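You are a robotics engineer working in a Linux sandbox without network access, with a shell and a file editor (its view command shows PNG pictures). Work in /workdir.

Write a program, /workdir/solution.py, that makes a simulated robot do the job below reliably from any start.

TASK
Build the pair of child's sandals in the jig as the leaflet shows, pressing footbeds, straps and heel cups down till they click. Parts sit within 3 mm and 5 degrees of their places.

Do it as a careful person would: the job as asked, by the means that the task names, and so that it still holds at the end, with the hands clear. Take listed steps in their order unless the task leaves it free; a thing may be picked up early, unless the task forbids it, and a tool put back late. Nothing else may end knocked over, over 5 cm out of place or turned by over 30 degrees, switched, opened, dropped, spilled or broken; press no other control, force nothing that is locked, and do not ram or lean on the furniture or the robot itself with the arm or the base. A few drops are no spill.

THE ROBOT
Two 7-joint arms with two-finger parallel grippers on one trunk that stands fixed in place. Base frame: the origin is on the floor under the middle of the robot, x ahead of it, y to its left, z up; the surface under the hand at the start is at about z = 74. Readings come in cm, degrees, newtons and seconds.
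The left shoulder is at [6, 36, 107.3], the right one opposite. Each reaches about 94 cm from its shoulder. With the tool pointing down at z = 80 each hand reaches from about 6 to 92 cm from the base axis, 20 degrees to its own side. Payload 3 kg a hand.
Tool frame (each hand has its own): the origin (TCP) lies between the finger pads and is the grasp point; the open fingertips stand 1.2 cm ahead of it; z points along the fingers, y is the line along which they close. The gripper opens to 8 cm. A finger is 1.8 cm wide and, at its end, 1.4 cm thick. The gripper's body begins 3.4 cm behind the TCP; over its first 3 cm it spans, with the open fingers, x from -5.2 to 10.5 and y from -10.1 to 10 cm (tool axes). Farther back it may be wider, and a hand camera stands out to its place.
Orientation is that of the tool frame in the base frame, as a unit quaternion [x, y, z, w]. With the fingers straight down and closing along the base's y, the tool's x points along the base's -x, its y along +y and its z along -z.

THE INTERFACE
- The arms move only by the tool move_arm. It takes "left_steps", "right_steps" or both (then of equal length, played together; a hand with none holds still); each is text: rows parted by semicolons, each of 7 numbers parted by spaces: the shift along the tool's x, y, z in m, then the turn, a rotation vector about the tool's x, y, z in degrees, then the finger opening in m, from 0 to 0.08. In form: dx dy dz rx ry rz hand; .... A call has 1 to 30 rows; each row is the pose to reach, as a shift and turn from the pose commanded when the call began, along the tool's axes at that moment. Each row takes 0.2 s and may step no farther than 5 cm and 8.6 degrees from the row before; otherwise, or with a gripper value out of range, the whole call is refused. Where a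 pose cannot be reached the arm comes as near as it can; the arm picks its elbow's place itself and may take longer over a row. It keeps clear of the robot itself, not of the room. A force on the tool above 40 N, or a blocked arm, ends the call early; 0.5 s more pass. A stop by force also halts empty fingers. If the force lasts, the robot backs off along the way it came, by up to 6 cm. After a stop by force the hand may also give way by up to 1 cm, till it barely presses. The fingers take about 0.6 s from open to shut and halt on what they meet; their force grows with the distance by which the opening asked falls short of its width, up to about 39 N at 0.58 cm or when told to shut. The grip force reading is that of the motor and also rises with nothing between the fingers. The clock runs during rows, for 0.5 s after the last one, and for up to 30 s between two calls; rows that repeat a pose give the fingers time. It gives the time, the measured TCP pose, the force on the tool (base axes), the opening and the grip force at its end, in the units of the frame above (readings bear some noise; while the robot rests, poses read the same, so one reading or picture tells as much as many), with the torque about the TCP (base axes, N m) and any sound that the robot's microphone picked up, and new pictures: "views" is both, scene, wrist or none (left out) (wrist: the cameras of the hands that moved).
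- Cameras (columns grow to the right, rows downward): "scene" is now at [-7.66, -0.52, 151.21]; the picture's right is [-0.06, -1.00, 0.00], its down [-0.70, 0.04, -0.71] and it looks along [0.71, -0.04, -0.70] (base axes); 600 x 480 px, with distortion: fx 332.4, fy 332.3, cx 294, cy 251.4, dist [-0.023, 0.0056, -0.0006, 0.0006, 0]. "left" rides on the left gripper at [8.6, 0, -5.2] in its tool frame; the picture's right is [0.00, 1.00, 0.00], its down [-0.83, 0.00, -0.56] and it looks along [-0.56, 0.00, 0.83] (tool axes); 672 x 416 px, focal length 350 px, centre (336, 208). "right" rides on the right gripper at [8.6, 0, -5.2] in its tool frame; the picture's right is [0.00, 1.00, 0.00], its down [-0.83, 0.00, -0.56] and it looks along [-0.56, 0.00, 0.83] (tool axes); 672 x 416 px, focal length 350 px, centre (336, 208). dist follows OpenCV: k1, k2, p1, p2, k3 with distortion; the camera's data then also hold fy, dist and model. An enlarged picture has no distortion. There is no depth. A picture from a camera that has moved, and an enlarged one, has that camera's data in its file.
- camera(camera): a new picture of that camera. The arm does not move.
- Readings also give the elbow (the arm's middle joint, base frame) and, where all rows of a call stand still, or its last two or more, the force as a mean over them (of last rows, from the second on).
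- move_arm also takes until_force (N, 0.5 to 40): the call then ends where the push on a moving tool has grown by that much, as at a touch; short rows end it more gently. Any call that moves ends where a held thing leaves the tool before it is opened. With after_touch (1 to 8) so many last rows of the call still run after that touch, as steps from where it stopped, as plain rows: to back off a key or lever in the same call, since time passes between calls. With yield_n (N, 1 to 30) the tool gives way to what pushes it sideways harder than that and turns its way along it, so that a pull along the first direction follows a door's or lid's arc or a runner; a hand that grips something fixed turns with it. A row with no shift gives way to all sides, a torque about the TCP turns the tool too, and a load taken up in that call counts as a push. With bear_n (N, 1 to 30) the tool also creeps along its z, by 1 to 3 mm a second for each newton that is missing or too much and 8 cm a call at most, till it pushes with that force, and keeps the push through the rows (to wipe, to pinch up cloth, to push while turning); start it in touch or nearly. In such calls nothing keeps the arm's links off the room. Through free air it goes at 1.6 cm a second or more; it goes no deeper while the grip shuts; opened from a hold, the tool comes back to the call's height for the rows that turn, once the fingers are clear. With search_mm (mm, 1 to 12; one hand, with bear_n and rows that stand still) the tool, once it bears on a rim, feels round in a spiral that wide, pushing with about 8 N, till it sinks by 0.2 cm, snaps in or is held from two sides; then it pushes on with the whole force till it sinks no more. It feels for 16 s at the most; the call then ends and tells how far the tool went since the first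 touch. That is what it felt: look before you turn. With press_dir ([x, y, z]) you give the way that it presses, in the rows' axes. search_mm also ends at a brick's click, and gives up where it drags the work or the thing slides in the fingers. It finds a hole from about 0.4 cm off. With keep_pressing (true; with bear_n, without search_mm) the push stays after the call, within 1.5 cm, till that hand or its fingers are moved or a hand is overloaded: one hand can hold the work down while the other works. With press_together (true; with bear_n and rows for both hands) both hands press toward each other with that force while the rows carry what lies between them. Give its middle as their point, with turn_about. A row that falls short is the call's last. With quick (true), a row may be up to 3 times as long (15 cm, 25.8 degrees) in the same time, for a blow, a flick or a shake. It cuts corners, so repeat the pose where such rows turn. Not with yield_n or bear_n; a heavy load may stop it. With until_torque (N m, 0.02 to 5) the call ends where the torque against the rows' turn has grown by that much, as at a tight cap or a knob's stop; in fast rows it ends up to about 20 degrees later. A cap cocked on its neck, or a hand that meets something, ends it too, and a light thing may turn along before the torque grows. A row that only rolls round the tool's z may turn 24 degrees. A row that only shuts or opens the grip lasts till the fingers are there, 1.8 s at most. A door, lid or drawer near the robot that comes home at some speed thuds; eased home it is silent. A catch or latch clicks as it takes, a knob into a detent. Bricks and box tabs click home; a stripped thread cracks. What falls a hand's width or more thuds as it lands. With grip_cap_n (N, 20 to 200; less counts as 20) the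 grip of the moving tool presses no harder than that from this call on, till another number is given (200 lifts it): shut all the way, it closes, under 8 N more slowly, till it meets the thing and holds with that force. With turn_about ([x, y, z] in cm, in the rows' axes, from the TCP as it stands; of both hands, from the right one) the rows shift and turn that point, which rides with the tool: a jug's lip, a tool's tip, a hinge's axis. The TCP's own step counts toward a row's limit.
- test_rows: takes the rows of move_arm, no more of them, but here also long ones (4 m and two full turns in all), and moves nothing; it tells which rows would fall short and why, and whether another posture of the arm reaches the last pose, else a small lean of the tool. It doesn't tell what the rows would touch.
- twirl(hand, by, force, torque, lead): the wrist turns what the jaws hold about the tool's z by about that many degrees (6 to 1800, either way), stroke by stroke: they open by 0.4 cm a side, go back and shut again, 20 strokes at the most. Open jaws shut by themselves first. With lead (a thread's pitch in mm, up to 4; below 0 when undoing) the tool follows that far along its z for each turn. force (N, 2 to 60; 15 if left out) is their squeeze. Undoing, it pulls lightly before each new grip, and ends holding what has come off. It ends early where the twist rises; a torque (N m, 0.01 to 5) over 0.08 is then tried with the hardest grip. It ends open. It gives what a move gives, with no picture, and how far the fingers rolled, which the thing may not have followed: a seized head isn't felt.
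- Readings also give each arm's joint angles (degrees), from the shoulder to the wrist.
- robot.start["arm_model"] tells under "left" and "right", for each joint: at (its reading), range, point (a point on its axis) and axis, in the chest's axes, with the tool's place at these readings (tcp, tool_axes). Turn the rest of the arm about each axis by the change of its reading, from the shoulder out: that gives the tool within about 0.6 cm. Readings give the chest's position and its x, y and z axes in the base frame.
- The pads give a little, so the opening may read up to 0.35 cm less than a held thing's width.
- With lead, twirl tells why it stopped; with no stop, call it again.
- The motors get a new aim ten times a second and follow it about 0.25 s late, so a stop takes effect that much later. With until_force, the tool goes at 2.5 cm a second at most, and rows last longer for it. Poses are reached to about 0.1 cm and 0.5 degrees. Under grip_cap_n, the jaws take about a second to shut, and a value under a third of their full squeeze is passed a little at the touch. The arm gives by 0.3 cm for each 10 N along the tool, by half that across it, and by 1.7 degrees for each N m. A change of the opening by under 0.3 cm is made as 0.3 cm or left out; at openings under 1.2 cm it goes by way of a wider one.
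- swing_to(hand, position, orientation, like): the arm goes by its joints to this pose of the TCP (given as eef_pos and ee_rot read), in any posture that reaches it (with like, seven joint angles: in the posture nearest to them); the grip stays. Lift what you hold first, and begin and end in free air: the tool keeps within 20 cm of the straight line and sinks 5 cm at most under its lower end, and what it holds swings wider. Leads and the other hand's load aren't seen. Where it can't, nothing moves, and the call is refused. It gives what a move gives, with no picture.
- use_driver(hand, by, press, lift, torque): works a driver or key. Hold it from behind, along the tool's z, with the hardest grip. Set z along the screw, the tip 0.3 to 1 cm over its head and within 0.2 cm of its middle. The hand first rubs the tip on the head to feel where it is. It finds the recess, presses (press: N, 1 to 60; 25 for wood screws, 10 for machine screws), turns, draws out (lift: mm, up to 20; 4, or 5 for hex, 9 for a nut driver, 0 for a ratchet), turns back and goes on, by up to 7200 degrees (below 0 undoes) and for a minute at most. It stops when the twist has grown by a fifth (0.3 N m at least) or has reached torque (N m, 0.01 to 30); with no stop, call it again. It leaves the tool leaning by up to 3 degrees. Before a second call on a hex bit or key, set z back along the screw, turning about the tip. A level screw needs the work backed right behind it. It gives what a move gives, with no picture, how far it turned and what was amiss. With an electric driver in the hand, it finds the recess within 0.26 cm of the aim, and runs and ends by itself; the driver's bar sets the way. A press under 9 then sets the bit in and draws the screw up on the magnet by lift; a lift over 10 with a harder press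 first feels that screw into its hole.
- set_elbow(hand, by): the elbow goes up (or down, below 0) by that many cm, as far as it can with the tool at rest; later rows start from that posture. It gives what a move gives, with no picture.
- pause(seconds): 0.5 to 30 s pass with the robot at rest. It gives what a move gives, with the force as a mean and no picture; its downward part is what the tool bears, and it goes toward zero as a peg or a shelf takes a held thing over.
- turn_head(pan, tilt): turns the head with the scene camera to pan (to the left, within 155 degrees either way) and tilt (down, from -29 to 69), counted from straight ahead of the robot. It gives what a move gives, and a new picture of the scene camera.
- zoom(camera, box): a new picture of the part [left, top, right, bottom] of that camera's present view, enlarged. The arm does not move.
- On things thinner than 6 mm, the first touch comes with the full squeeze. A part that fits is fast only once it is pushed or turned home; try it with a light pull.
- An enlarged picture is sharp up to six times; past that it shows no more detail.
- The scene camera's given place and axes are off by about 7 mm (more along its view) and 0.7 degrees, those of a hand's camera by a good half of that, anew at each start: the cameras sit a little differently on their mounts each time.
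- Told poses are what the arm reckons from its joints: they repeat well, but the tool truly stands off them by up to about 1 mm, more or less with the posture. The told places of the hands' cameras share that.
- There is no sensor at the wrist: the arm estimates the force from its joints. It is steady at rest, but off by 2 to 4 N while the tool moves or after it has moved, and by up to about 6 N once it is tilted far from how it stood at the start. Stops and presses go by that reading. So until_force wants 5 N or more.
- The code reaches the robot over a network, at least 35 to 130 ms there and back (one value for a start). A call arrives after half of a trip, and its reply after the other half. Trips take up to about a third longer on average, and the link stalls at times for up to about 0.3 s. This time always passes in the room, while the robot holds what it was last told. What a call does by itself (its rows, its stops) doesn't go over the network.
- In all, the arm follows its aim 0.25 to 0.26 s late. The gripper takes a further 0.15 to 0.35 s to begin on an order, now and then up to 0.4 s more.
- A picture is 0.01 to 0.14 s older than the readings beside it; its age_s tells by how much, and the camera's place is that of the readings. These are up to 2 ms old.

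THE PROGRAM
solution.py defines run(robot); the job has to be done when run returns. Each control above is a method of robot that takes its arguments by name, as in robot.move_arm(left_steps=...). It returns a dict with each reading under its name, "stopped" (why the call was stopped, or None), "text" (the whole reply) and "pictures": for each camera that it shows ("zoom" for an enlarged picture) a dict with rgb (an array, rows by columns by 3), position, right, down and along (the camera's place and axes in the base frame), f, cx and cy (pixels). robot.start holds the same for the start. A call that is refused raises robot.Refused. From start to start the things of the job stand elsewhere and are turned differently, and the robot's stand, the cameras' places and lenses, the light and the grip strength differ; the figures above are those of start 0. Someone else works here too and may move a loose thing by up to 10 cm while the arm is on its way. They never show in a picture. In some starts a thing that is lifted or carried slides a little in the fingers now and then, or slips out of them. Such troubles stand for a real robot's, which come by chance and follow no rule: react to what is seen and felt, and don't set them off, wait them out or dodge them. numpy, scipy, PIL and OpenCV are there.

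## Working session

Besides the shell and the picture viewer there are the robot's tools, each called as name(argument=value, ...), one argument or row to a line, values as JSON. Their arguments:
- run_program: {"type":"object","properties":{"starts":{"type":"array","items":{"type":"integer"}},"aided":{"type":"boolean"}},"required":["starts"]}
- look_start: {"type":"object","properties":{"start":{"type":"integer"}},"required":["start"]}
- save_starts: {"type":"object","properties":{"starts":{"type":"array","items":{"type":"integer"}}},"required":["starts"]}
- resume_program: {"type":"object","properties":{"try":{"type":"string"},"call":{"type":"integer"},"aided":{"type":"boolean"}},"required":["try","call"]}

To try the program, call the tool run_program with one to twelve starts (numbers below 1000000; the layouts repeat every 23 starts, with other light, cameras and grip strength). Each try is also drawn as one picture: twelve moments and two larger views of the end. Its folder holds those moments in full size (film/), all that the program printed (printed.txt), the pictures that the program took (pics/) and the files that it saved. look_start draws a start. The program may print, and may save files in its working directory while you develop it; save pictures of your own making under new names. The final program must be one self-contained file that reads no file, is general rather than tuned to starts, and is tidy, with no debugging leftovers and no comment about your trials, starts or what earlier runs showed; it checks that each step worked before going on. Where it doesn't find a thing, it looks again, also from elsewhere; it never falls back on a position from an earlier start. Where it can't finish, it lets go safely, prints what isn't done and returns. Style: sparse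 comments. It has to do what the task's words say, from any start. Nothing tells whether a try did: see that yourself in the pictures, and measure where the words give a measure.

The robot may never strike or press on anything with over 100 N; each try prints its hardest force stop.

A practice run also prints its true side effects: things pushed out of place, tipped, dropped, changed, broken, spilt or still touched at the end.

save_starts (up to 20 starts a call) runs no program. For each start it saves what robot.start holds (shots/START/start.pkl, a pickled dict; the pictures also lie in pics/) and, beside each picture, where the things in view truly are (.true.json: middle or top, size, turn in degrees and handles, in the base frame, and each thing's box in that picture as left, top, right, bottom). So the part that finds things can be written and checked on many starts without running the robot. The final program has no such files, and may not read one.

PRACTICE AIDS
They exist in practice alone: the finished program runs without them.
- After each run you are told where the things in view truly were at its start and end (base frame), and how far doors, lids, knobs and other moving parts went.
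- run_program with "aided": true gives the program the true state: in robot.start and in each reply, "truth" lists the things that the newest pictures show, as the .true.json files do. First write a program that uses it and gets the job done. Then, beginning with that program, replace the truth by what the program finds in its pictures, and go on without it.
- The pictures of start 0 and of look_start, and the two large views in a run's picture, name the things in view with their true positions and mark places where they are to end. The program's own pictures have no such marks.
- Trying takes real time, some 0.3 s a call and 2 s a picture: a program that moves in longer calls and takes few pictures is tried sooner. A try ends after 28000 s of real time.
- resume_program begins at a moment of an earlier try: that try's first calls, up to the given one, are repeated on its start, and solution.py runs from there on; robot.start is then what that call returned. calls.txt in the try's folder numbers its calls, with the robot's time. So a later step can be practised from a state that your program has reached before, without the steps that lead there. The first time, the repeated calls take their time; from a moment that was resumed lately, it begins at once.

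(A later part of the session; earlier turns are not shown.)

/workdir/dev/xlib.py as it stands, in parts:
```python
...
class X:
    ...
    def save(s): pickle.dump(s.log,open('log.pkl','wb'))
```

run_program(
  starts=[12],
)

```text
start 12: the program ran to its end; ended at 105 s after 90 calls; force stops 0; side effects: none; picture: runs/004_start12/film.png
truly, at the start (base frame, cm): white left-foot outsole middle [68.7, 27.0, 74.8], turned -77.0 degrees; blue heel pad middle [78.0, 41.8, 74.8], turned -98.0 degrees; white right-foot outsole middle [66.1, 17.3, 74.8], turned -84.0 degrees; blue heel pad middle [83.7, 38.7, 74.8], turned -111.0 degrees; yellow left-foot footbed middle [67.4, -17.1, 74.6], turned -86.0 degrees; pink toe strap middle [80.7, 27.9, 75.9], turned -90.0 degrees; teal instep strap middle [83.2, -18.3, 76.4], turned -66.0 degrees; purple heel cup middle [74.0, -38.6, 75.7], turned -84.0 degrees; yellow right-foot footbed middle [66.8, -26.5, 74.6], turned -81.0 degrees; pink toe strap middle [78.3, 16.4, 75.9], turned -83.0 degrees; teal instep strap middle [89.8, -29.3, 76.4], turned -50.0 degrees; purple heel cup middle [82.1, -36.6, 75.7], turned -55.0 degrees; door lever middle [33.5, 65.7, 102.1], turned to -0.0 degrees (shut 0.0, open 40.0)
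truly, at the end (base frame, cm): white left-foot outsole middle [68.7, 27.0, 74.8], turned -77.0 degrees; blue heel pad middle [78.0, 41.8, 74.8], turned -98.0 degrees; white right-foot outsole middle [66.1, 17.3, 74.8], turned -84.0 degrees; blue heel pad middle [83.7, 38.7, 74.8], turned -111.0 degrees; yellow left-foot footbed middle [67.4, -17.1, 74.6], turned -86.0 degrees; pink toe strap middle [80.7, 27.9, 75.9], turned -90.0 degrees; teal instep strap middle [83.2, -18.3, 76.4], turned -66.0 degrees; purple heel cup middle [74.0, -38.6, 75.7], turned -84.0 degrees; yellow right-foot footbed middle [66.8, -26.5, 74.6], turned -81.0 degrees; pink toe strap middle [78.3, 16.4, 75.9], turned -83.0 degrees; teal instep strap middle [89.8, -29.3, 76.4], turned -50.0 degrees; purple heel cup middle [82.1, -36.6, 75.7], turned -55.0 degrees; sandal leaflet middle [98.8, 11.4, 87.3], turned -94.0 degrees
truly, parts that move: door lever turns from 0 (shut) to 40 (open) degrees: -0 at the start, -0 to -0 on the way, -0 at the end
0.04  2.24 -0.06] [  0.36  -0.09 -58.65] None [25.4, 67.2, 8.2, 28.6, -7.7, 99.3, 0.7] [-1.2, -0.5, -1.7] 7.99 66.8
go left [76.94  0.3  92.12] err [-4.89  1.15  2.05] [ -3.46 -15.   -28.15] None [25.3, 67.2, 8.3, 28.6, -7.7, 99.3, 1.1] [-1.3, -1.0, -1.2] 7.99 67.9
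go left [73.46  3.34 92.1 ] err [-0.06 -0.02  0.03] [-0.18  0.35 -0.2 ] None [22.9, 51.5, 8.1, 61.1, -14.4, 74.6, -47.1] [0.0, -2.2, -1.7] 7.99 70.3
go left [66.1  14.21 90.33] err [-0.05  0.05 -0.05] [-0.26 -0.18  0.37] None [24.8, 34.6, 2.4, 93.9, -29.7, 69.0, -47.4] [-0.2, -2.0, -1.0] 7.99 71.9
go left [66.1  25.81 88.08] err [ 0.04 -0.07  0.05] [ 0.3   0.21 -0.27] None [-10.6, 26.1, 18.5, 115.3, 10.5, 39.0, -92.4] [0.1, -0.8, -0.3] 7.99 74.2
go left [61.21 17.3  89.85] err [-0.   -0.04  0.02] [ 0.11 -0.11  0.23] None [20.6, 19.4, -1.9, 120.2, 0.8, 40.4, 18.4] [0.5, -0.9, -0.8] 7.99 77.8
go left [68.7  23.91 90.33] err [ 0.1   0.   -0.02] [-0.26 -0.02 -0.26] None [17.1, 32.5, 0.8, 98.1, -32.5, 63.5, -53.9] [-0.7, -1.8, -0.2] 7.99 81.2
go left [68.7  35.51 88.08] err [-0.07  0.04  0.04] [ 0.13  0.08 -0.01] None [-18.6, 29.1, 17.3, 109.6, 9.5, 43.8, -100.2] [-0.3, -0.9, -1.8] 7.99 83.6
go left [63.81 27.   89.85] err [-0.    0.   -0.03] [ 0.23 -0.11  0.23] None [11.6, 19.7, -2.8, 119.7, 1.2, 40.6, 8.2] [-0.3, -1.3, -0.8] 7.99 87.0
go left [76.94 27.9  88.89] err [-0.04 -0.01 -0.03] [-0.34  0.23  0.11] None [8.4, 40.8, -2.5, 85.8, 2.4, 53.6, 5.2] [-0.3, -1.6, -1.7] 7.99 88.6
go left [71.8  27.9  86.09] err [ 0.06 -0.02  0.01] [ 0.11 -0.18  0.02] None [14.3, 31.0, -7.3, 119.1, -1.7, 5.2, 10.6] [0.1, -0.2, -0.4] 7.99 90.6
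go left [81.61 27.9  89.4 ] err [-1.13  0.04 -0.44] [-0.15 -5.3  -0.21] None [6.2, 67.6, -1.2, 35.3, 2.6, 91.8, 5.1] [0.1, -0.2, -1.7] 7.99 92.9
go left [75.75 32.85 87.48] err [-0.01 -0.04  0.12] [0.16 0.13 0.05] None [-8.6, 35.7, 11.0, 101.3, 7.4, 33.1, -51.0] [-0.5, -1.9, -0.2] 7.99 95.4
go left [80.7  33.86 88.04] err [-0.04  0.05 -0.1 ] [-0.06 -0.01 -0.08] None [-12.6, 49.6, 17.3, 74.4, -3.5, 57.5, -89.4] [0.2, -1.6, -1.2] 7.99 97.8
go left [70.29 46.25 84.99] err [ 0.03 -0.05  0.03] [-0.09 -0.2   0.19] None [-28.9, 32.4, 20.3, 117.0, 25.1, 14.8, -66.5] [-0.6, -1.7, -0.2] 7.99 100.4
go left [74.24 41.8  87.79] err [ 0.   -0.08 -0.02] [ 0.11  0.34 -0.11] None [2.2, 37.0, -8.1, 94.6, 6.4, 49.1, -8.6] [-0.4, -0.8, -0.3] 7.99 102.5
go left [80.08 41.8  88.17] err [-1.27  0.05 -0.04] [-0.02 -5.3  -0.11] None [-1.7, 69.0, -7.3, 33.8, 4.9, 97.0, -5.8] [-0.6, -1.5, -0.2] 7.99 104.5
```

```bash
cd /workdir; cat > dev/mont.py <<'E'
import sys,os
from PIL import Image,ImageDraw
def mont(files,out,cols=3,size=None):
    ims=[Image.open(f).convert('RGB') for f in files]
    if size: ims=[i.resize((size,int(size*i.height/i.width)),Image.LANCZOS) for i in ims]
    w=max(i.width for i in ims);h=max(i.height for i in ims)
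    W=Image.new('RGB',(w*cols,h*((len(ims)+cols-1)//cols)))
    for k,(i,f) in enumerate(zip(ims,files)):
        ImageDraw.Draw(i).text((3,3),os.path.basename(f),fill=(255,0,0)); W.paste(i,((k%cols)*w,(k//cols)*h))
    W.save(out)
if __name__=='__main__': mont(sys.argv[4:],sys.argv[1],int(sys.argv[2]),int(sys.argv[3]))
E
cd runs/004_start12; head -c 5000 printed.txt | cut -c1-200; python3 ../../dev/mont.py ../../pics/m1.png 3 0 j0.png j0z.png j3.png fl0.png fl1.png fl2.png or0.png or1.png or2.png;  python3 ../../dev/mont.py ../../pics/m2.png 3 0 teal[0134].png pink[0134].png pad0.png;  python3 ../../dev/mont.py ../../pics/m3.png 3 0 cup*.png pad1.png
```

```text
go left [ 55  40 104] err [-0.03  0.09 -0.02] [-0.11  0.    0.11] None [-2.9, -7.5, -1.9, 132.1, -0.1, 55.4, -4.7] [-0.3, -2.2, -1.1] 7.99 1.2
go right [66.86  0.3  92.96] err [-0.06  0.03 -0.02] [-0.11  0.    0.  ] None [24.7, 36.7, 7.7, 86.7, -5.5, 57.0, 34.0] [0.9, -0.1, -0.8] 7.99 3.2
clock: 3.2
left_eef_pos: [54.94, 40.06, 103.94]
left_ee_rot: [-0.001, 1.0, 0.0, 0.0]
left_force: [-0.7, -1.3, 0.0]
left_moment: [0.27, -0.03, 0.06]
left_width: 7.99
left_finger_force: 0.0
left_joint angles: [-2.9, -7.6, -1.8, 132.2, -0.3, 55.3, -4.4]
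left_elbow: [10.0, 36.5, 139.7]
right_eef_pos: [66.8, 0.33, 92.94]
right_ee_rot: [0.0, 1.0, -0.001, 0.0]
right_force: [0.9, -0.1, -0.8]
right_moment: [0.06, -0.1, 0.04]
right_width: 7.99
right_finger_force: 0.0
right_joint angles: [24.7, 36.7, 7.7, 86.7, -5.5, 57.0, 34.0]
right_elbow: [28.71, -24.3, 127.7]
right joints allow a turn about the tool's z of: [100.0, -260.0]
chest position: [-0.01, -0.0, 107.32]
chest axes: [[1.0, 0.0001, 0.0], [-0.0001, 1.0, 0.0], [0.0, 0.0, 1.0]]
head pan, tilt: [-0.5, 43.6]
go right [72.28 -1.14 94.19] err [-0.15 -0.07  0.08] [ 0.25 -0.34  0.35] None [23.3, 69.3, 20.2, 25.9, -21.0, 100.7, -8.4] [1.7, 0.8, -1.0] 7.99 6.2
go right [72.06  1.42 94.19] err [ 0.06 -2.64  0.08] [ 2.000e-02 -3.300e-01  7.023e+01] None [23.3, 69.1, 20.1, 26.2, -20.9, 100.6, -8.3] [1.4, 0.9, -1.0] 7.99 7.2
go right [76.94  0.3  92.12] err [-4.84 -1.55  2.07] [  5.36 -14.72  39.47] None [23.2, 68.3, 19.0, 27.8, -19.6, 99.9, -7.8] [1.4, 0.3, -1.3] 7.99 8.3
go right [73.46 -2.74 92.1 ] err [-0.03 -0.04 -0.02] [-0.17  0.2  -0.03] None [12.9, 55.4, 27.3, 58.8, -30.6, 78.3, -40.7] [1.5, -0.5, -0.9] 7.99 10.6
go right [ 67.4  -14.01  90.33] err [-0.03  0.04 -0.01] [ 0.08 -0.19  0.22] None [7.3, 39.5, 24.7, 89.3, -43.1, 75.8, -42.1] [1.2, 0.4, -2.6] 7.99 12.4
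go right [ 67.4  -21.99  89.85] err [ 0. -0.  0.] [-0.16  0.    0.  ] None [-18.5, 31.0, 34.1, 108.4, -23.1, 47.5, -62.4] [1.1, 0.4, -0.8] 7.99 14.4
go right [ 62.51 -17.1   89.85] err [ 0.06  0.   -0.01] [ 0.34  0.   -0.23] None [-0.9, 22.6, 20.0, 117.0, -10.8, 42.1, 25.8] [1.9, -0.6, -1.1] 7.99 17.9
go right [ 66.8  -23.41  90.33] err [0.03 0.04 0.03] [ 0.08  0.08 -0.02] None [-0.4, 32.1, 22.4, 101.1, -43.4, 68.0, -46.2] [0.1, -0.3, -1.3] 7.99 21.3
go right [ 66.8  -31.39  89.85] err [-0.03  0.02 -0.01] [-0.16  0.16 -0.08] None [-26.1, 27.2, 32.2, 113.3, -20.3, 45.2, -72.2] [0.7, 0.4, -1.1] 7.99 23.3
go right [ 61.91 -26.5   89.85] err [-0.03  0.02 -0.01] [ 0.11 -0.23  0.  ] None [-9.3, 18.1, 19.1, 123.7, -9.1, 39.3, 15.9] [1.9, -0.5, -1.4] 7.99 26.8
go right [ 79.76 -19.83  89.39] err [ 0.03  0.05 -0.  ] [-0.31 -0.18  0.24] None [-0.1, 50.6, 18.8, 70.2, -16.8, 61.7, -4.0] [0.4, -0.5, -0.2] 7.99 29.0
go right [ 75.07 -21.92  86.59] err [-0.08 -0.04 -0.03] [0.07 0.21 0.03] None [-10.8, 38.0, 21.4, 108.6, -20.9, 12.5, -0.8] [1.7, -0.1, -0.4] 7.99 30.9
go right [ 77.24 -18.3   88.54] err [ 0.04  0.03 -0.01] [-0.08 -0.1  -0.35] None [4.2, 41.0, 12.1, 89.9, -15.8, 40.8, 24.2] [0.1, -0.8, -0.9] 7.99 32.8
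go right [ 79.7  -24.36  87.98] err [ 0.07 -0.05  0.06] [0.09 0.16 0.35] None [-18.0, 48.8, 32.0, 85.0, -15.7, 43.7, -47.0] [0.8, 0.8, -0.2] 7.99 35.4
go right [ 83.2  -24.26  88.54] err [-0.08  0.02 -0.06] [-0.26 -0.01  0.08] None [-12.6, 60.5, 33.7, 60.4, -21.3, 64.4, -75.4] [0.7, -0.4, -0.6] 7.99 37.3
go right [ 74.   -44.56  87.84] err [-0.12 -0.04 -0.09] [ 0.14  0.09 -0.07] None [-40.0, 44.6, 37.2, 92.8, -19.1, 52.8, -88.9] [0.8, 1.6, -1.1] 7.99 39.4
go right [ 68.87 -44.71  86.62] err [ 0.09  0.04 -0.01] [ 0.27 -0.09 -0.08] None [-47.0, 34.7, 37.5, 115.9, -4.0, 26.8, -62.7] [2.0, -0.4, 0.3] 7.99 41.7
go right [ 65.15 -39.53  85.89] err [0.04 0.03 0.03] [ 0.11 -0.2  -0.11] None [-16.1, 23.6, 12.7, 133.8, 5.0, -1.6, -16.3] [-0.2, -1.1, -0.5] 7.99 44.0
go right [ 70.26 -38.99  88.69] err [-0.01  0.02 -0.02] [-0.36  0.33 -0.04] None [-4.2, 29.4, 1.8, 105.7, -1.8, 45.2, -7.4] [-0.3, 0.8, -1.9] 7.99 45.8
go right [ 77.22 -38.26  88.84] err [-0.74 -0.05 -0.02] [ 0.24 -3.7  -0.07] None [-1.0, 68.7, 0.4, 33.2, -3.5, 104.2, -6.8] [1.3, -0.7, -0.6] 7.99 47.8
go right [ 69.43 -34.77  87.84] err [-0.09  0.01  0.09] [0.29 0.25 0.23] None [9.3, 26.6, -7.6, 114.4, -5.8, 32.2, 47.2] [0.0, -1.2, -0.7] 7.99 50.6
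go right [ 73.38 -32.67  87.84] err [ 0.03 -0.05 -0.08] [-0.24  0.17 -0.24] None [19.3, 36.4, -16.7, 97.8, -0.6, 47.1, 90.3] [0.1, -0.7, -1.2] 7.99 53.0
go right [ 76.42 -35.72  88.69] err [ 0.02 -0.    0.05] [ 0.05 -0.1   0.16] None [20.0, 42.0, -24.5, 88.6, 20.2, 53.8, 118.8] [0.3, -0.4, -2.1] 7.99 55.1
go right [ 60 -35 100] err [-0.04 -0.02 -0.04] [ 0.24 -0.27  0.1 ] None [21.0, 3.5, -20.1, 125.7, 1.8, 50.8, 59.6] [1.3, 0.2, -1.2] 7.99 57.8
go right [ 55 -35 100] err [-0.01  0.04  0.03] [-0.34  0.34  0.11] None [20.4, -4.7, -19.0, 134.9, -2.3, 49.9, 2.9] [2.0, -0.5, -1.0] 7.99 60.1
go left [66.86  0.3  92.96] err [-0.08 -0.03 -0.06] [-0.11  0.    0.11] None [21.5, 36.3, 11.1, 87.9, -7.8, 56.4, 34.9] [0.1, -1.5, -1.2] 7.99 63.0
g
```

View /workdir/pics/m1.png

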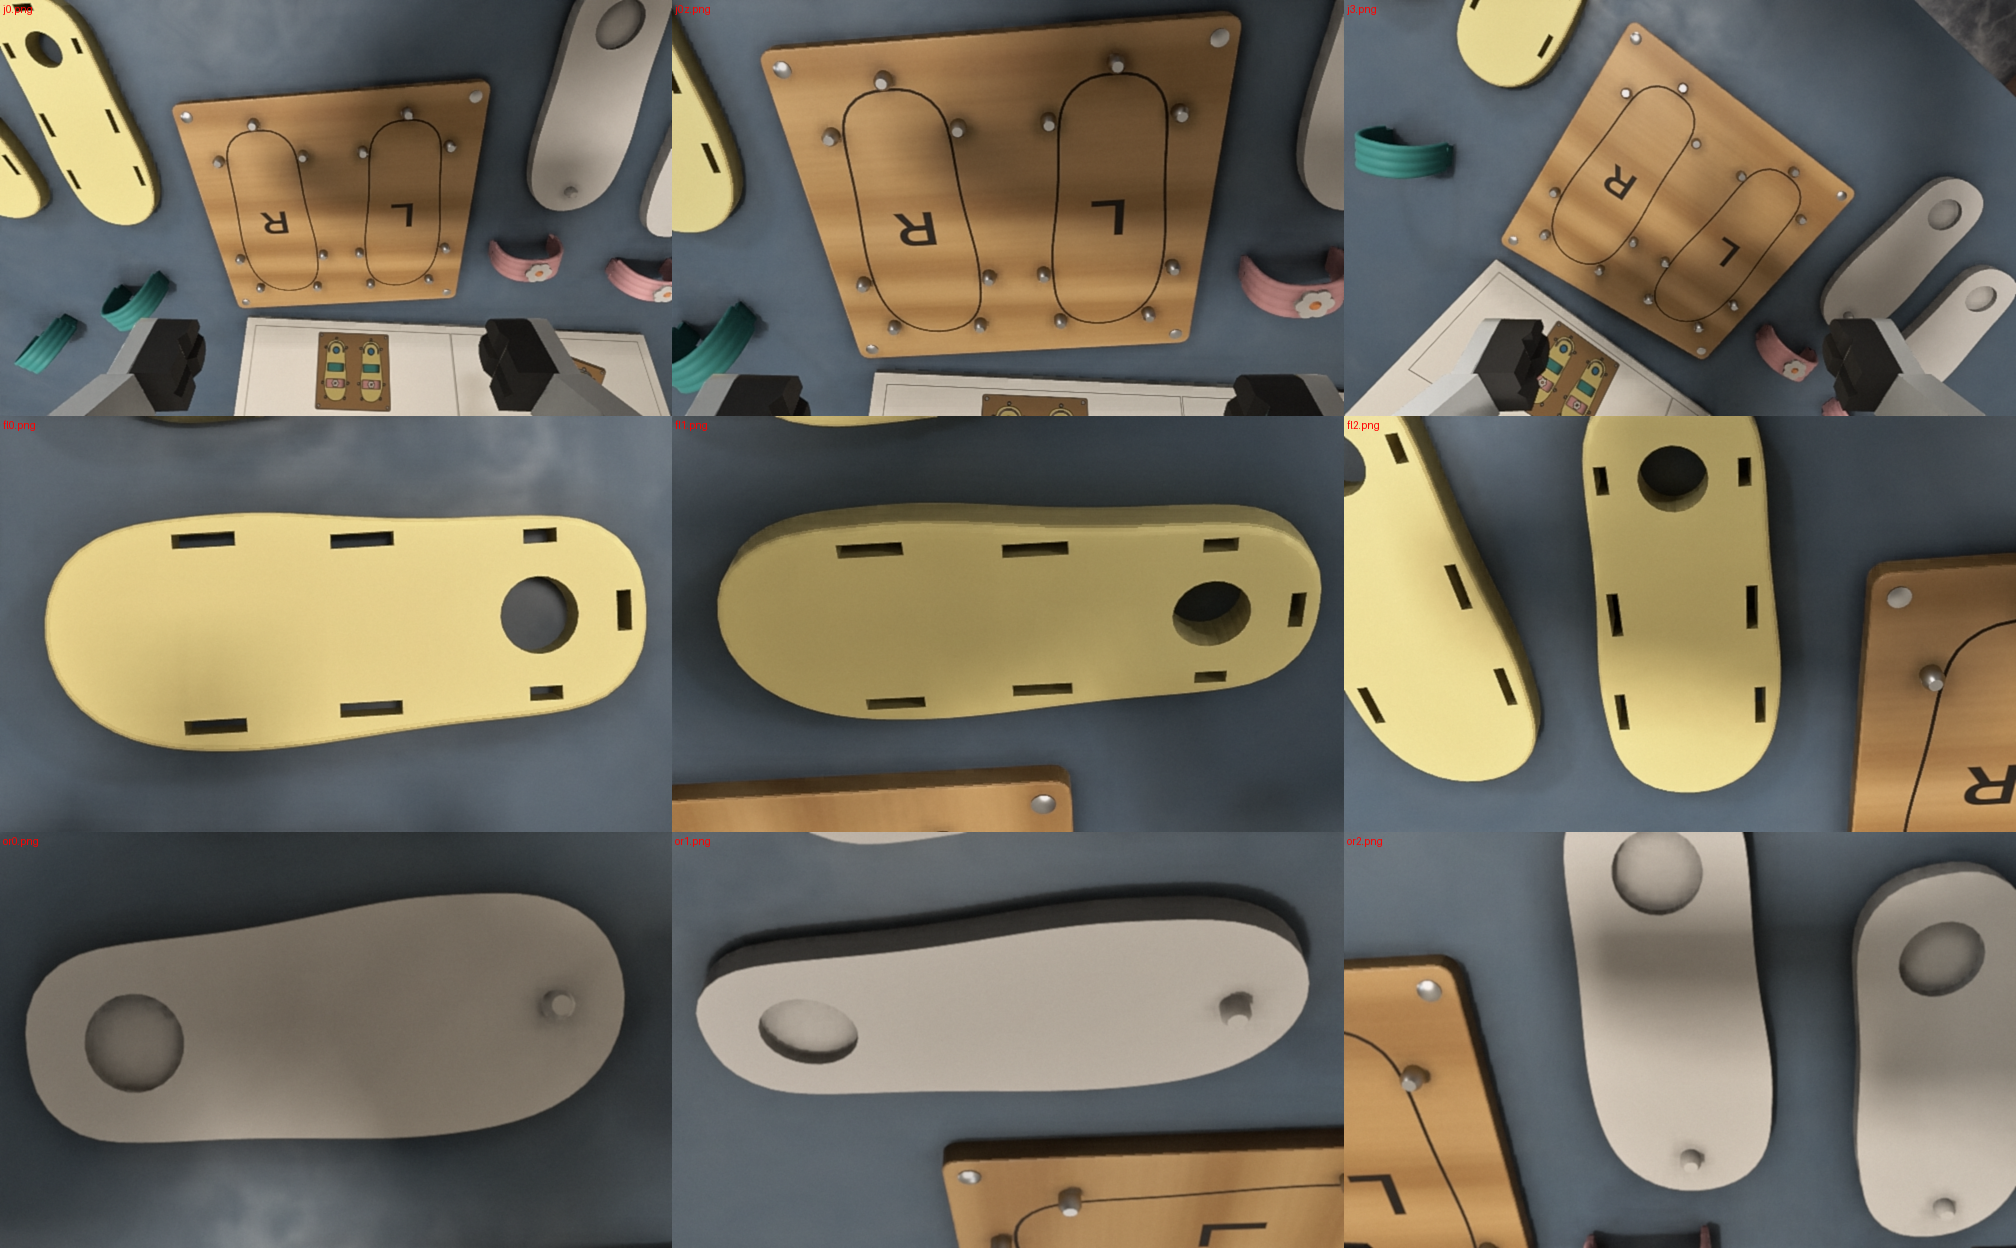

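View /workdir/pics/m2.png

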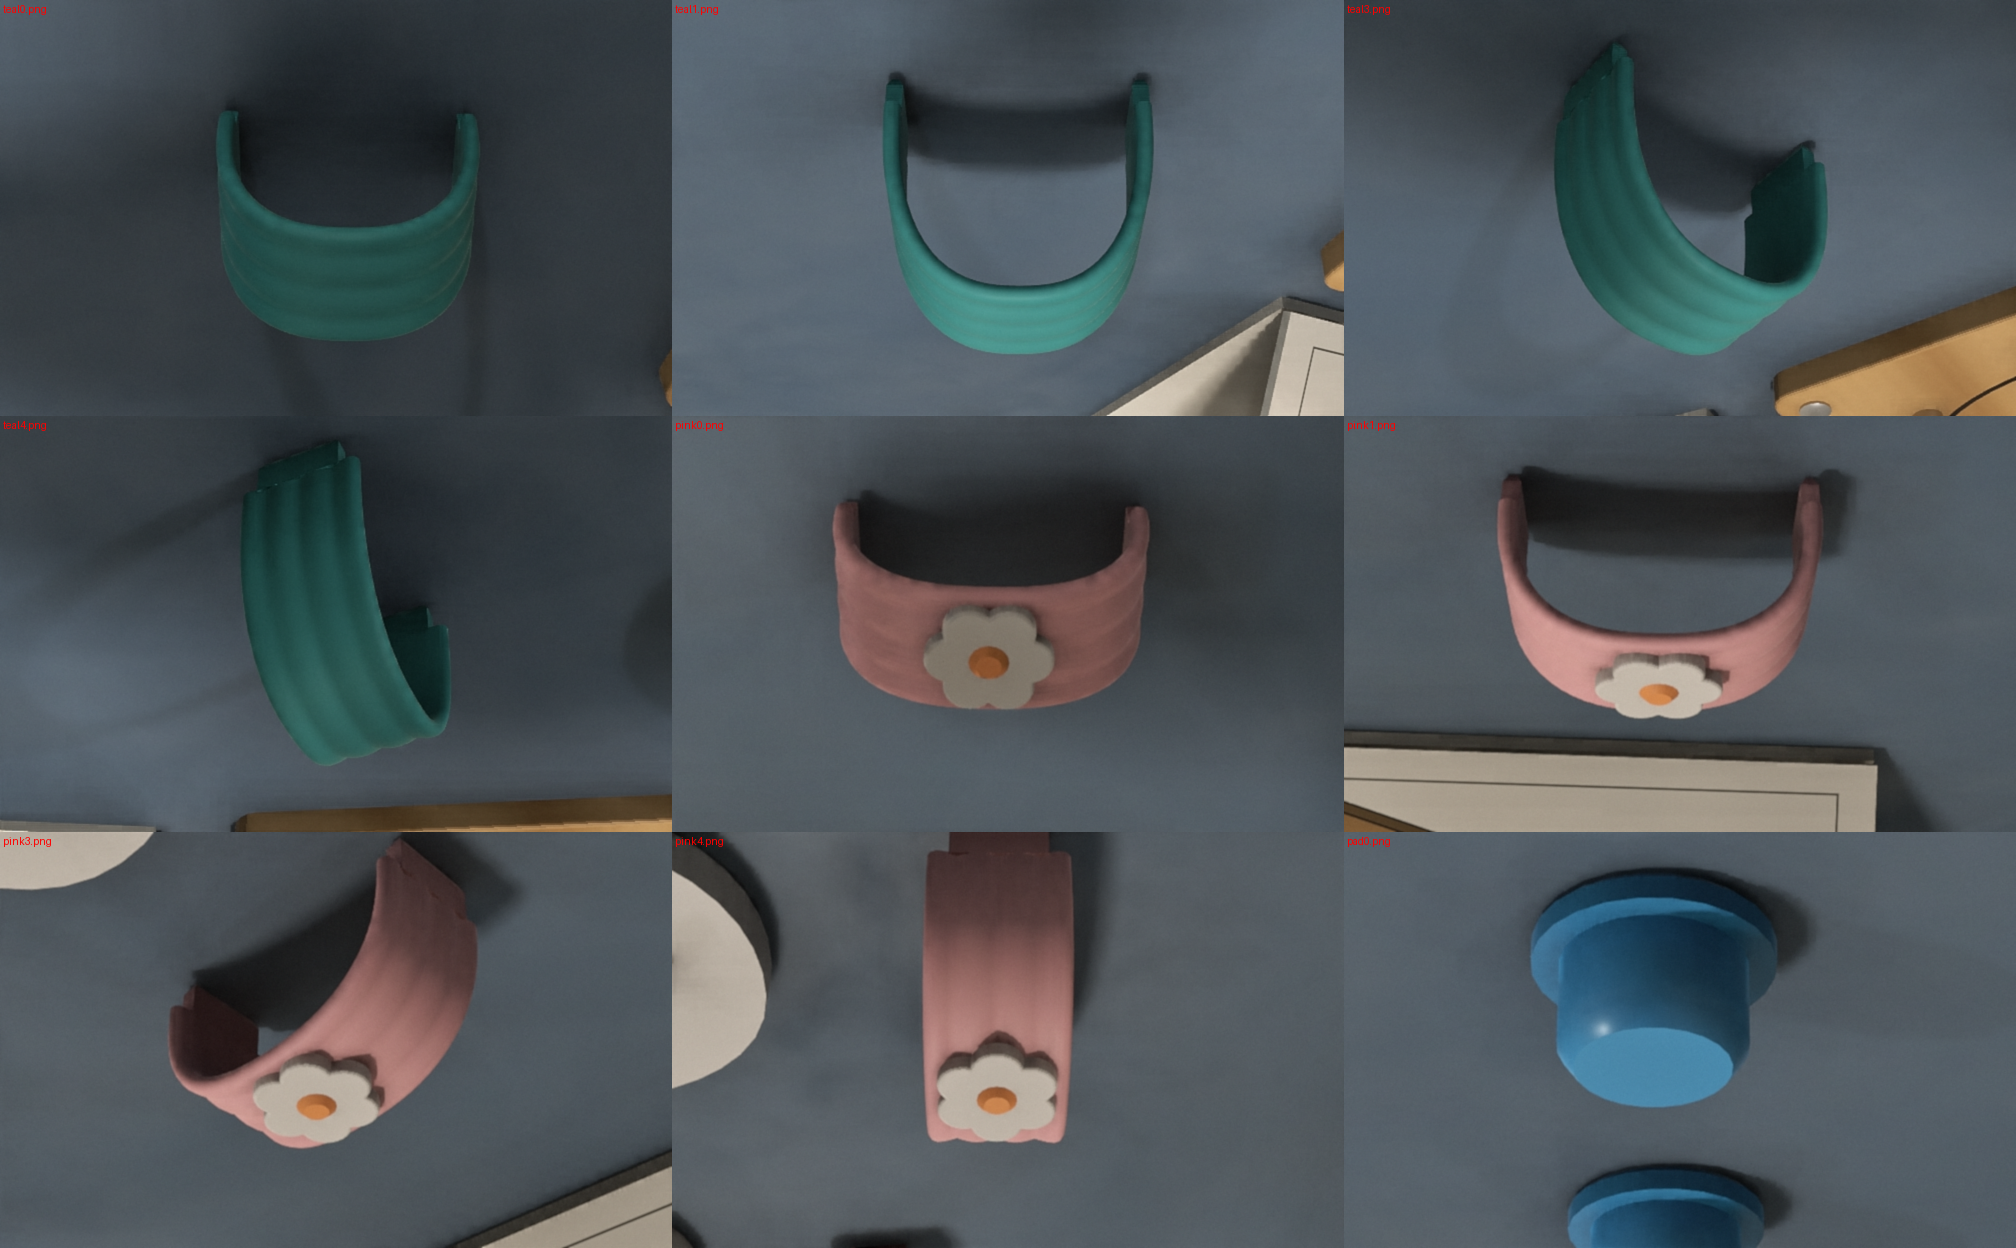

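View /workdir/pics/m3.png

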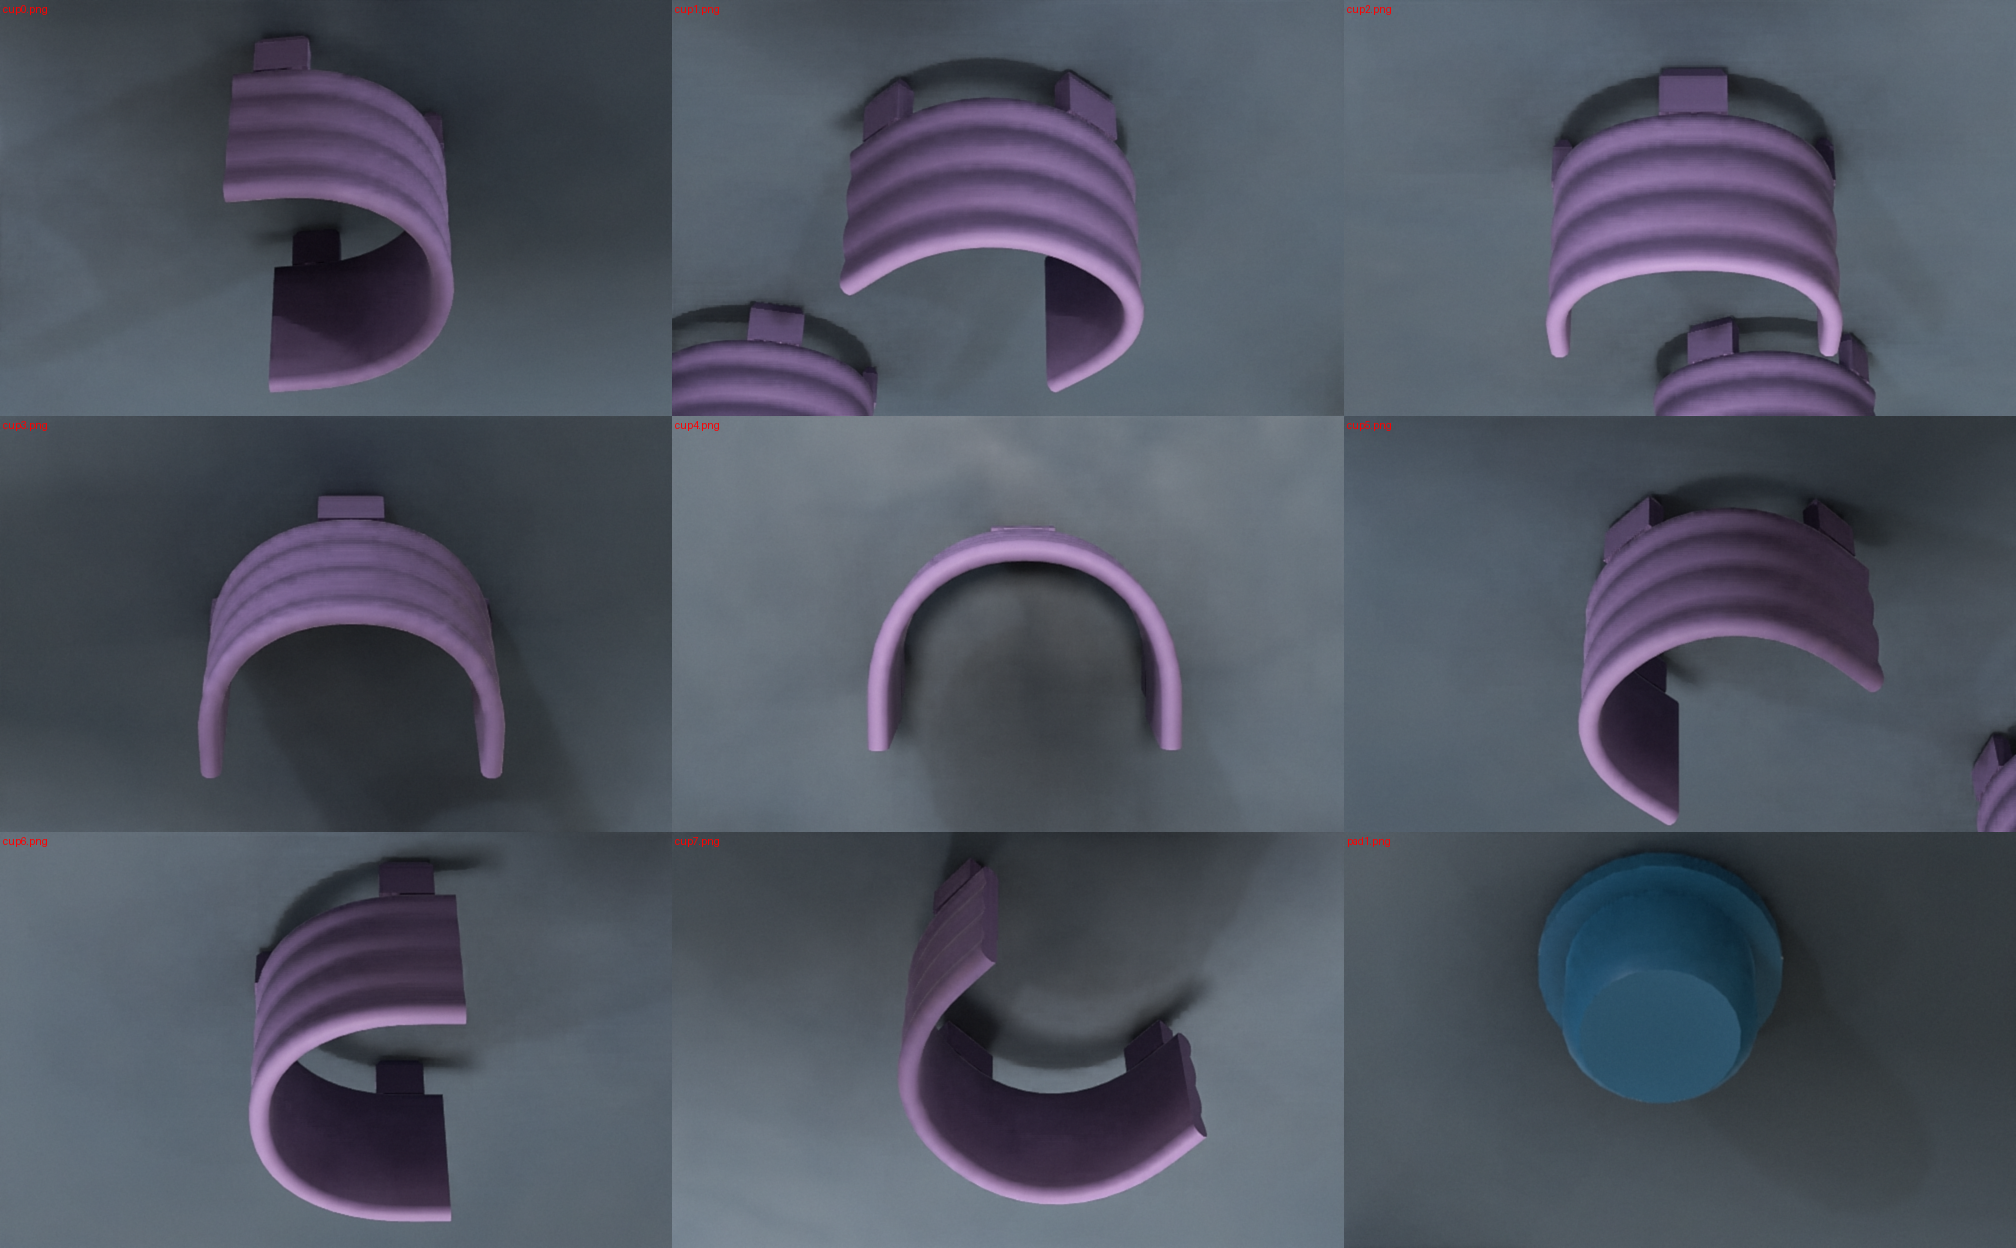

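```bash
cd /workdir
cat > /tmp/a.py <<'E'
import pickle,json,numpy as np,cv2
from scipy.spatial.transform import Rotation as Rot
np.set_printoptions(precision=3,suppress=True)
for s in range(23):
    st=pickle.load(open(f'shots/{s}/start.pkl','rb'))
    o=[]
    for h in ('left','right'):
        p=st['pictures'][h];R=Rot.from_quat(st[h+'_ee_rot']).as_matrix()
        o.append((R.T@(p['position']-st[h+'_eef_pos']),R.T@p['along'],p['f'],p['cx'],p['cy'],p.get('dist'),p['rgb'].shape[:2]))
    p=st['pictures']['scene']
    print(s,*o[0],'|',o[1][2],st['left_eef_pos'],st['right_eef_pos'],p['f'],p['rgb'].shape[:2],st['head pan, tilt'])
E
python3 /tmp/a.py; cat > /tmp/b.py <<'E'
import pickle,numpy as np,cv2
L={p['name']:p for p in pickle.load(open('runs/004_start12/log.pkl','rb'))}
def rect(p,c,z,half,s):
    xs=np.arange(-half,half,1/s);X,Y=np.meshgrid(c[0]-xs,c[1]-xs,indexing='ij');P=np.stack([X,Y,X*0+z],-1)-p['position']
    u=p['cx']+p['f']*(P@p['right'])/(P@p['along']);v=p['cy']+p['f']*(P@p['down'])/(P@p['along'])
    return cv2.remap(p['rgb'],u.astype('f4'),v.astype('f4'),cv2.INTER_CUBIC)
cv2.imwrite('pics/r.png',np.hstack([rect(L[n],(74,.3),75,12,40) for n in ('j0z','j4')])[...,::-1])
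E
python3 /tmp/b.py
```

```text
0 [ 8.63 -0.1  -5.31] [-0.562 -0.001  0.827] 350.3 336.0 208.0 None (416, 672) | 350.3 [57.75, 35.65, 106.66] [59.42, -21.32, 101.38] 332.4 (480, 600) [-3.4, 44.5]
1 [ 8.62 -0.12 -5.27] [-0.562 -0.001  0.827] 350.3 336.0 208.0 None (416, 672) | 350.3 [48.79, 22.69, 98.5] [61.13, -20.51, 106.06] 252.1 (480, 600) [-5.2, 42.4]
2 [ 8.62 -0.12 -5.28] [-0.562  0.002  0.827] 350.3 336.0 208.0 None (416, 672) | 350.3 [55.24, 29.66, 105.06] [50.42, -13.81, 105.43] 310.3 (480, 600) [1.8, 44.5]
3 [ 8.65  -0.131 -5.29 ] [-0.562  0.002  0.827] 350.3 336.0 208.0 None (416, 672) | 350.3 [49.4, 39.81, 103.26] [63.3, -13.04, 106.99] 261.5 (480, 600) [5.3, 45.1]
4 [ 8.63 -0.11 -5.28] [-0.562  0.001  0.827] 350.3 336.0 208.0 None (416, 672) | 350.3 [44.75, 28.16, 101.76] [53.74, -19.11, 98.51] 293.3 (480, 600) [-1.3, 45.1]
5 [ 8.63 -0.12 -5.27] [-0.562  0.001  0.827] 350.3 336.0 208.0 None (416, 672) | 350.3 [49.06, 30.24, 107.02] [53.05, -15.48, 104.25] 257.6 (480, 600) [6.4, 34.5]
6 [ 8.65  -0.1   -5.257] [-0.562  0.001  0.827] 350.3 336.0 208.0 None (416, 672) | 350.3 [46.72, 33.13, 100.15] [55.62, -19.02, 101.21] 283.8 (480, 600) [-6.1, 45.2]
7 [ 8.65  -0.147 -5.28 ] [-0.562  0.001  0.827] 350.3 336.0 208.0 None (416, 672) | 350.3 [60.44, 26.45, 102.16] [58.64, -21.01, 98.06] 256.6 (480, 600) [-3.1, 42.5]
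8 [ 8.65 -0.13 -5.28] [-0.563  0.003  0.827] 350.3 336.0 208.0 None (416, 672) | 350.3 [49.23, 23.87, 99.12] [60.91, -10.92, 108.6] 251.8 (480, 600) [-1.2, 44.8]
9 [ 8.64  -0.127 -5.26 ] [-0.563  0.001  0.826] 350.3 336.0 208.0 None (416, 672) | 350.3 [58.46, 27.69, 100.33] [59.99, -25.82, 102.5] 316.0 (480, 600) [-7.8, 44.3]
10 [ 8.62  -0.147 -5.293] [-0.562  0.     0.827] 350.3 336.0 208.0 None (416, 672) | 350.3 [56.6, 34.93, 107.61] [51.98, -13.62, 101.74] 294.5 (480, 600) [-3.7, 43.8]
11 [ 8.63 -0.14 -5.26] [-0.561  0.002  0.828] 350.3 336.0 208.0 None (416, 672) | 350.3 [54.05, 30.42, 99.55] [50.89, -12.65, 101.7] 243.6 (480, 600) [-2.0, 43.4]
12 [ 8.64  -0.084 -5.283] [-0.562 -0.001  0.827] 350.3 336.0 208.0 None (416, 672) | 350.3 [52.39, 31.07, 97.78] [63.67, -18.04, 106.54] 300.5 (480, 600) [-0.5, 43.6]
13 [ 8.64  -0.127 -5.293] [-0.565  0.001  0.825] 350.3 336.0 208.0 None (416, 672) | 350.3 [55.33, 31.34, 101.18] [67.05, -18.82, 107.72] 255.6 (480, 600) [-5.1, 44.8]
14 [ 8.62 -0.13 -5.31] [-0.562 -0.     0.827] 350.3 336.0 208.0 None (416, 672) | 350.3 [58.42, 29.95, 108.2] [50.2, -18.85, 101.85] 245.9 (480, 600) [-9.4, 45.1]
15 [ 8.61 -0.08 -5.28] [-0.562 -0.001  0.827] 350.3 336.0 208.0 None (416, 672) | 350.3 [61.45, 31.65, 102.3] [48.9, -19.25, 99.38] 331.2 (480, 600) [-7.3, 43.5]
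16 [ 8.68  -0.113 -5.307] [-0.563  0.001  0.827] 350.3 336.0 208.0 None (416, 672) | 350.3 [64.17, 22.27, 103.62] [62.94, -24.75, 107.66] 324.9 (480, 600) [-5.6, 45.6]
17 [ 8.66 -0.11 -5.31] [-0.561 -0.001  0.828] 350.3 336.0 208.0 None (416, 672) | 350.3 [50.59, 25.58, 104.61] [66.04, -19.48, 108.25] 282.2 (480, 600) [-1.8, 44.3]
18 [ 8.641 -0.14  -5.283] [-0.562  0.     0.827] 350.3 336.0 208.0 None (416, 672) | 350.3 [61.33, 28.58, 106.0] [48.72, -20.23, 102.75] 255.7 (480, 600) [-9.0, 44.6]
19 [ 8.64 -0.15 -5.3 ] [-0.561  0.001  0.828] 350.3 336.0 208.0 None (416, 672) | 350.3 [50.82, 19.46, 98.53] [55.64, -31.43, 106.73] 316.7 (480, 600) [-4.6, 46.1]
20 [ 8.63 -0.09 -5.3 ] [-0.562  0.     0.827] 350.3 336.0 208.0 None (416, 672) | 350.3 [43.89, 29.32, 98.73] [62.17, -16.53, 106.67] 324.4 (480, 600) [-3.8, 34.8]
21 [ 8.62  -0.107 -5.28 ] [-0.562  0.001  0.827] 350.3 336.0 208.0 None (416, 672) | 350.3 [50.05, 33.88, 105.73] [47.9, -7.55, 104.32] 309.6 (480, 600) [-2.4, 43.8]
22 [ 8.65  -0.103 -5.27 ] [-0.562 -0.001  0.827] 350.3 336.0 208.0 None (416, 672) | 350.3 [53.02, 42.02, 100.9] [66.82, -15.93, 99.34] 312.9 (480, 600) [5.4, 34.0]
```

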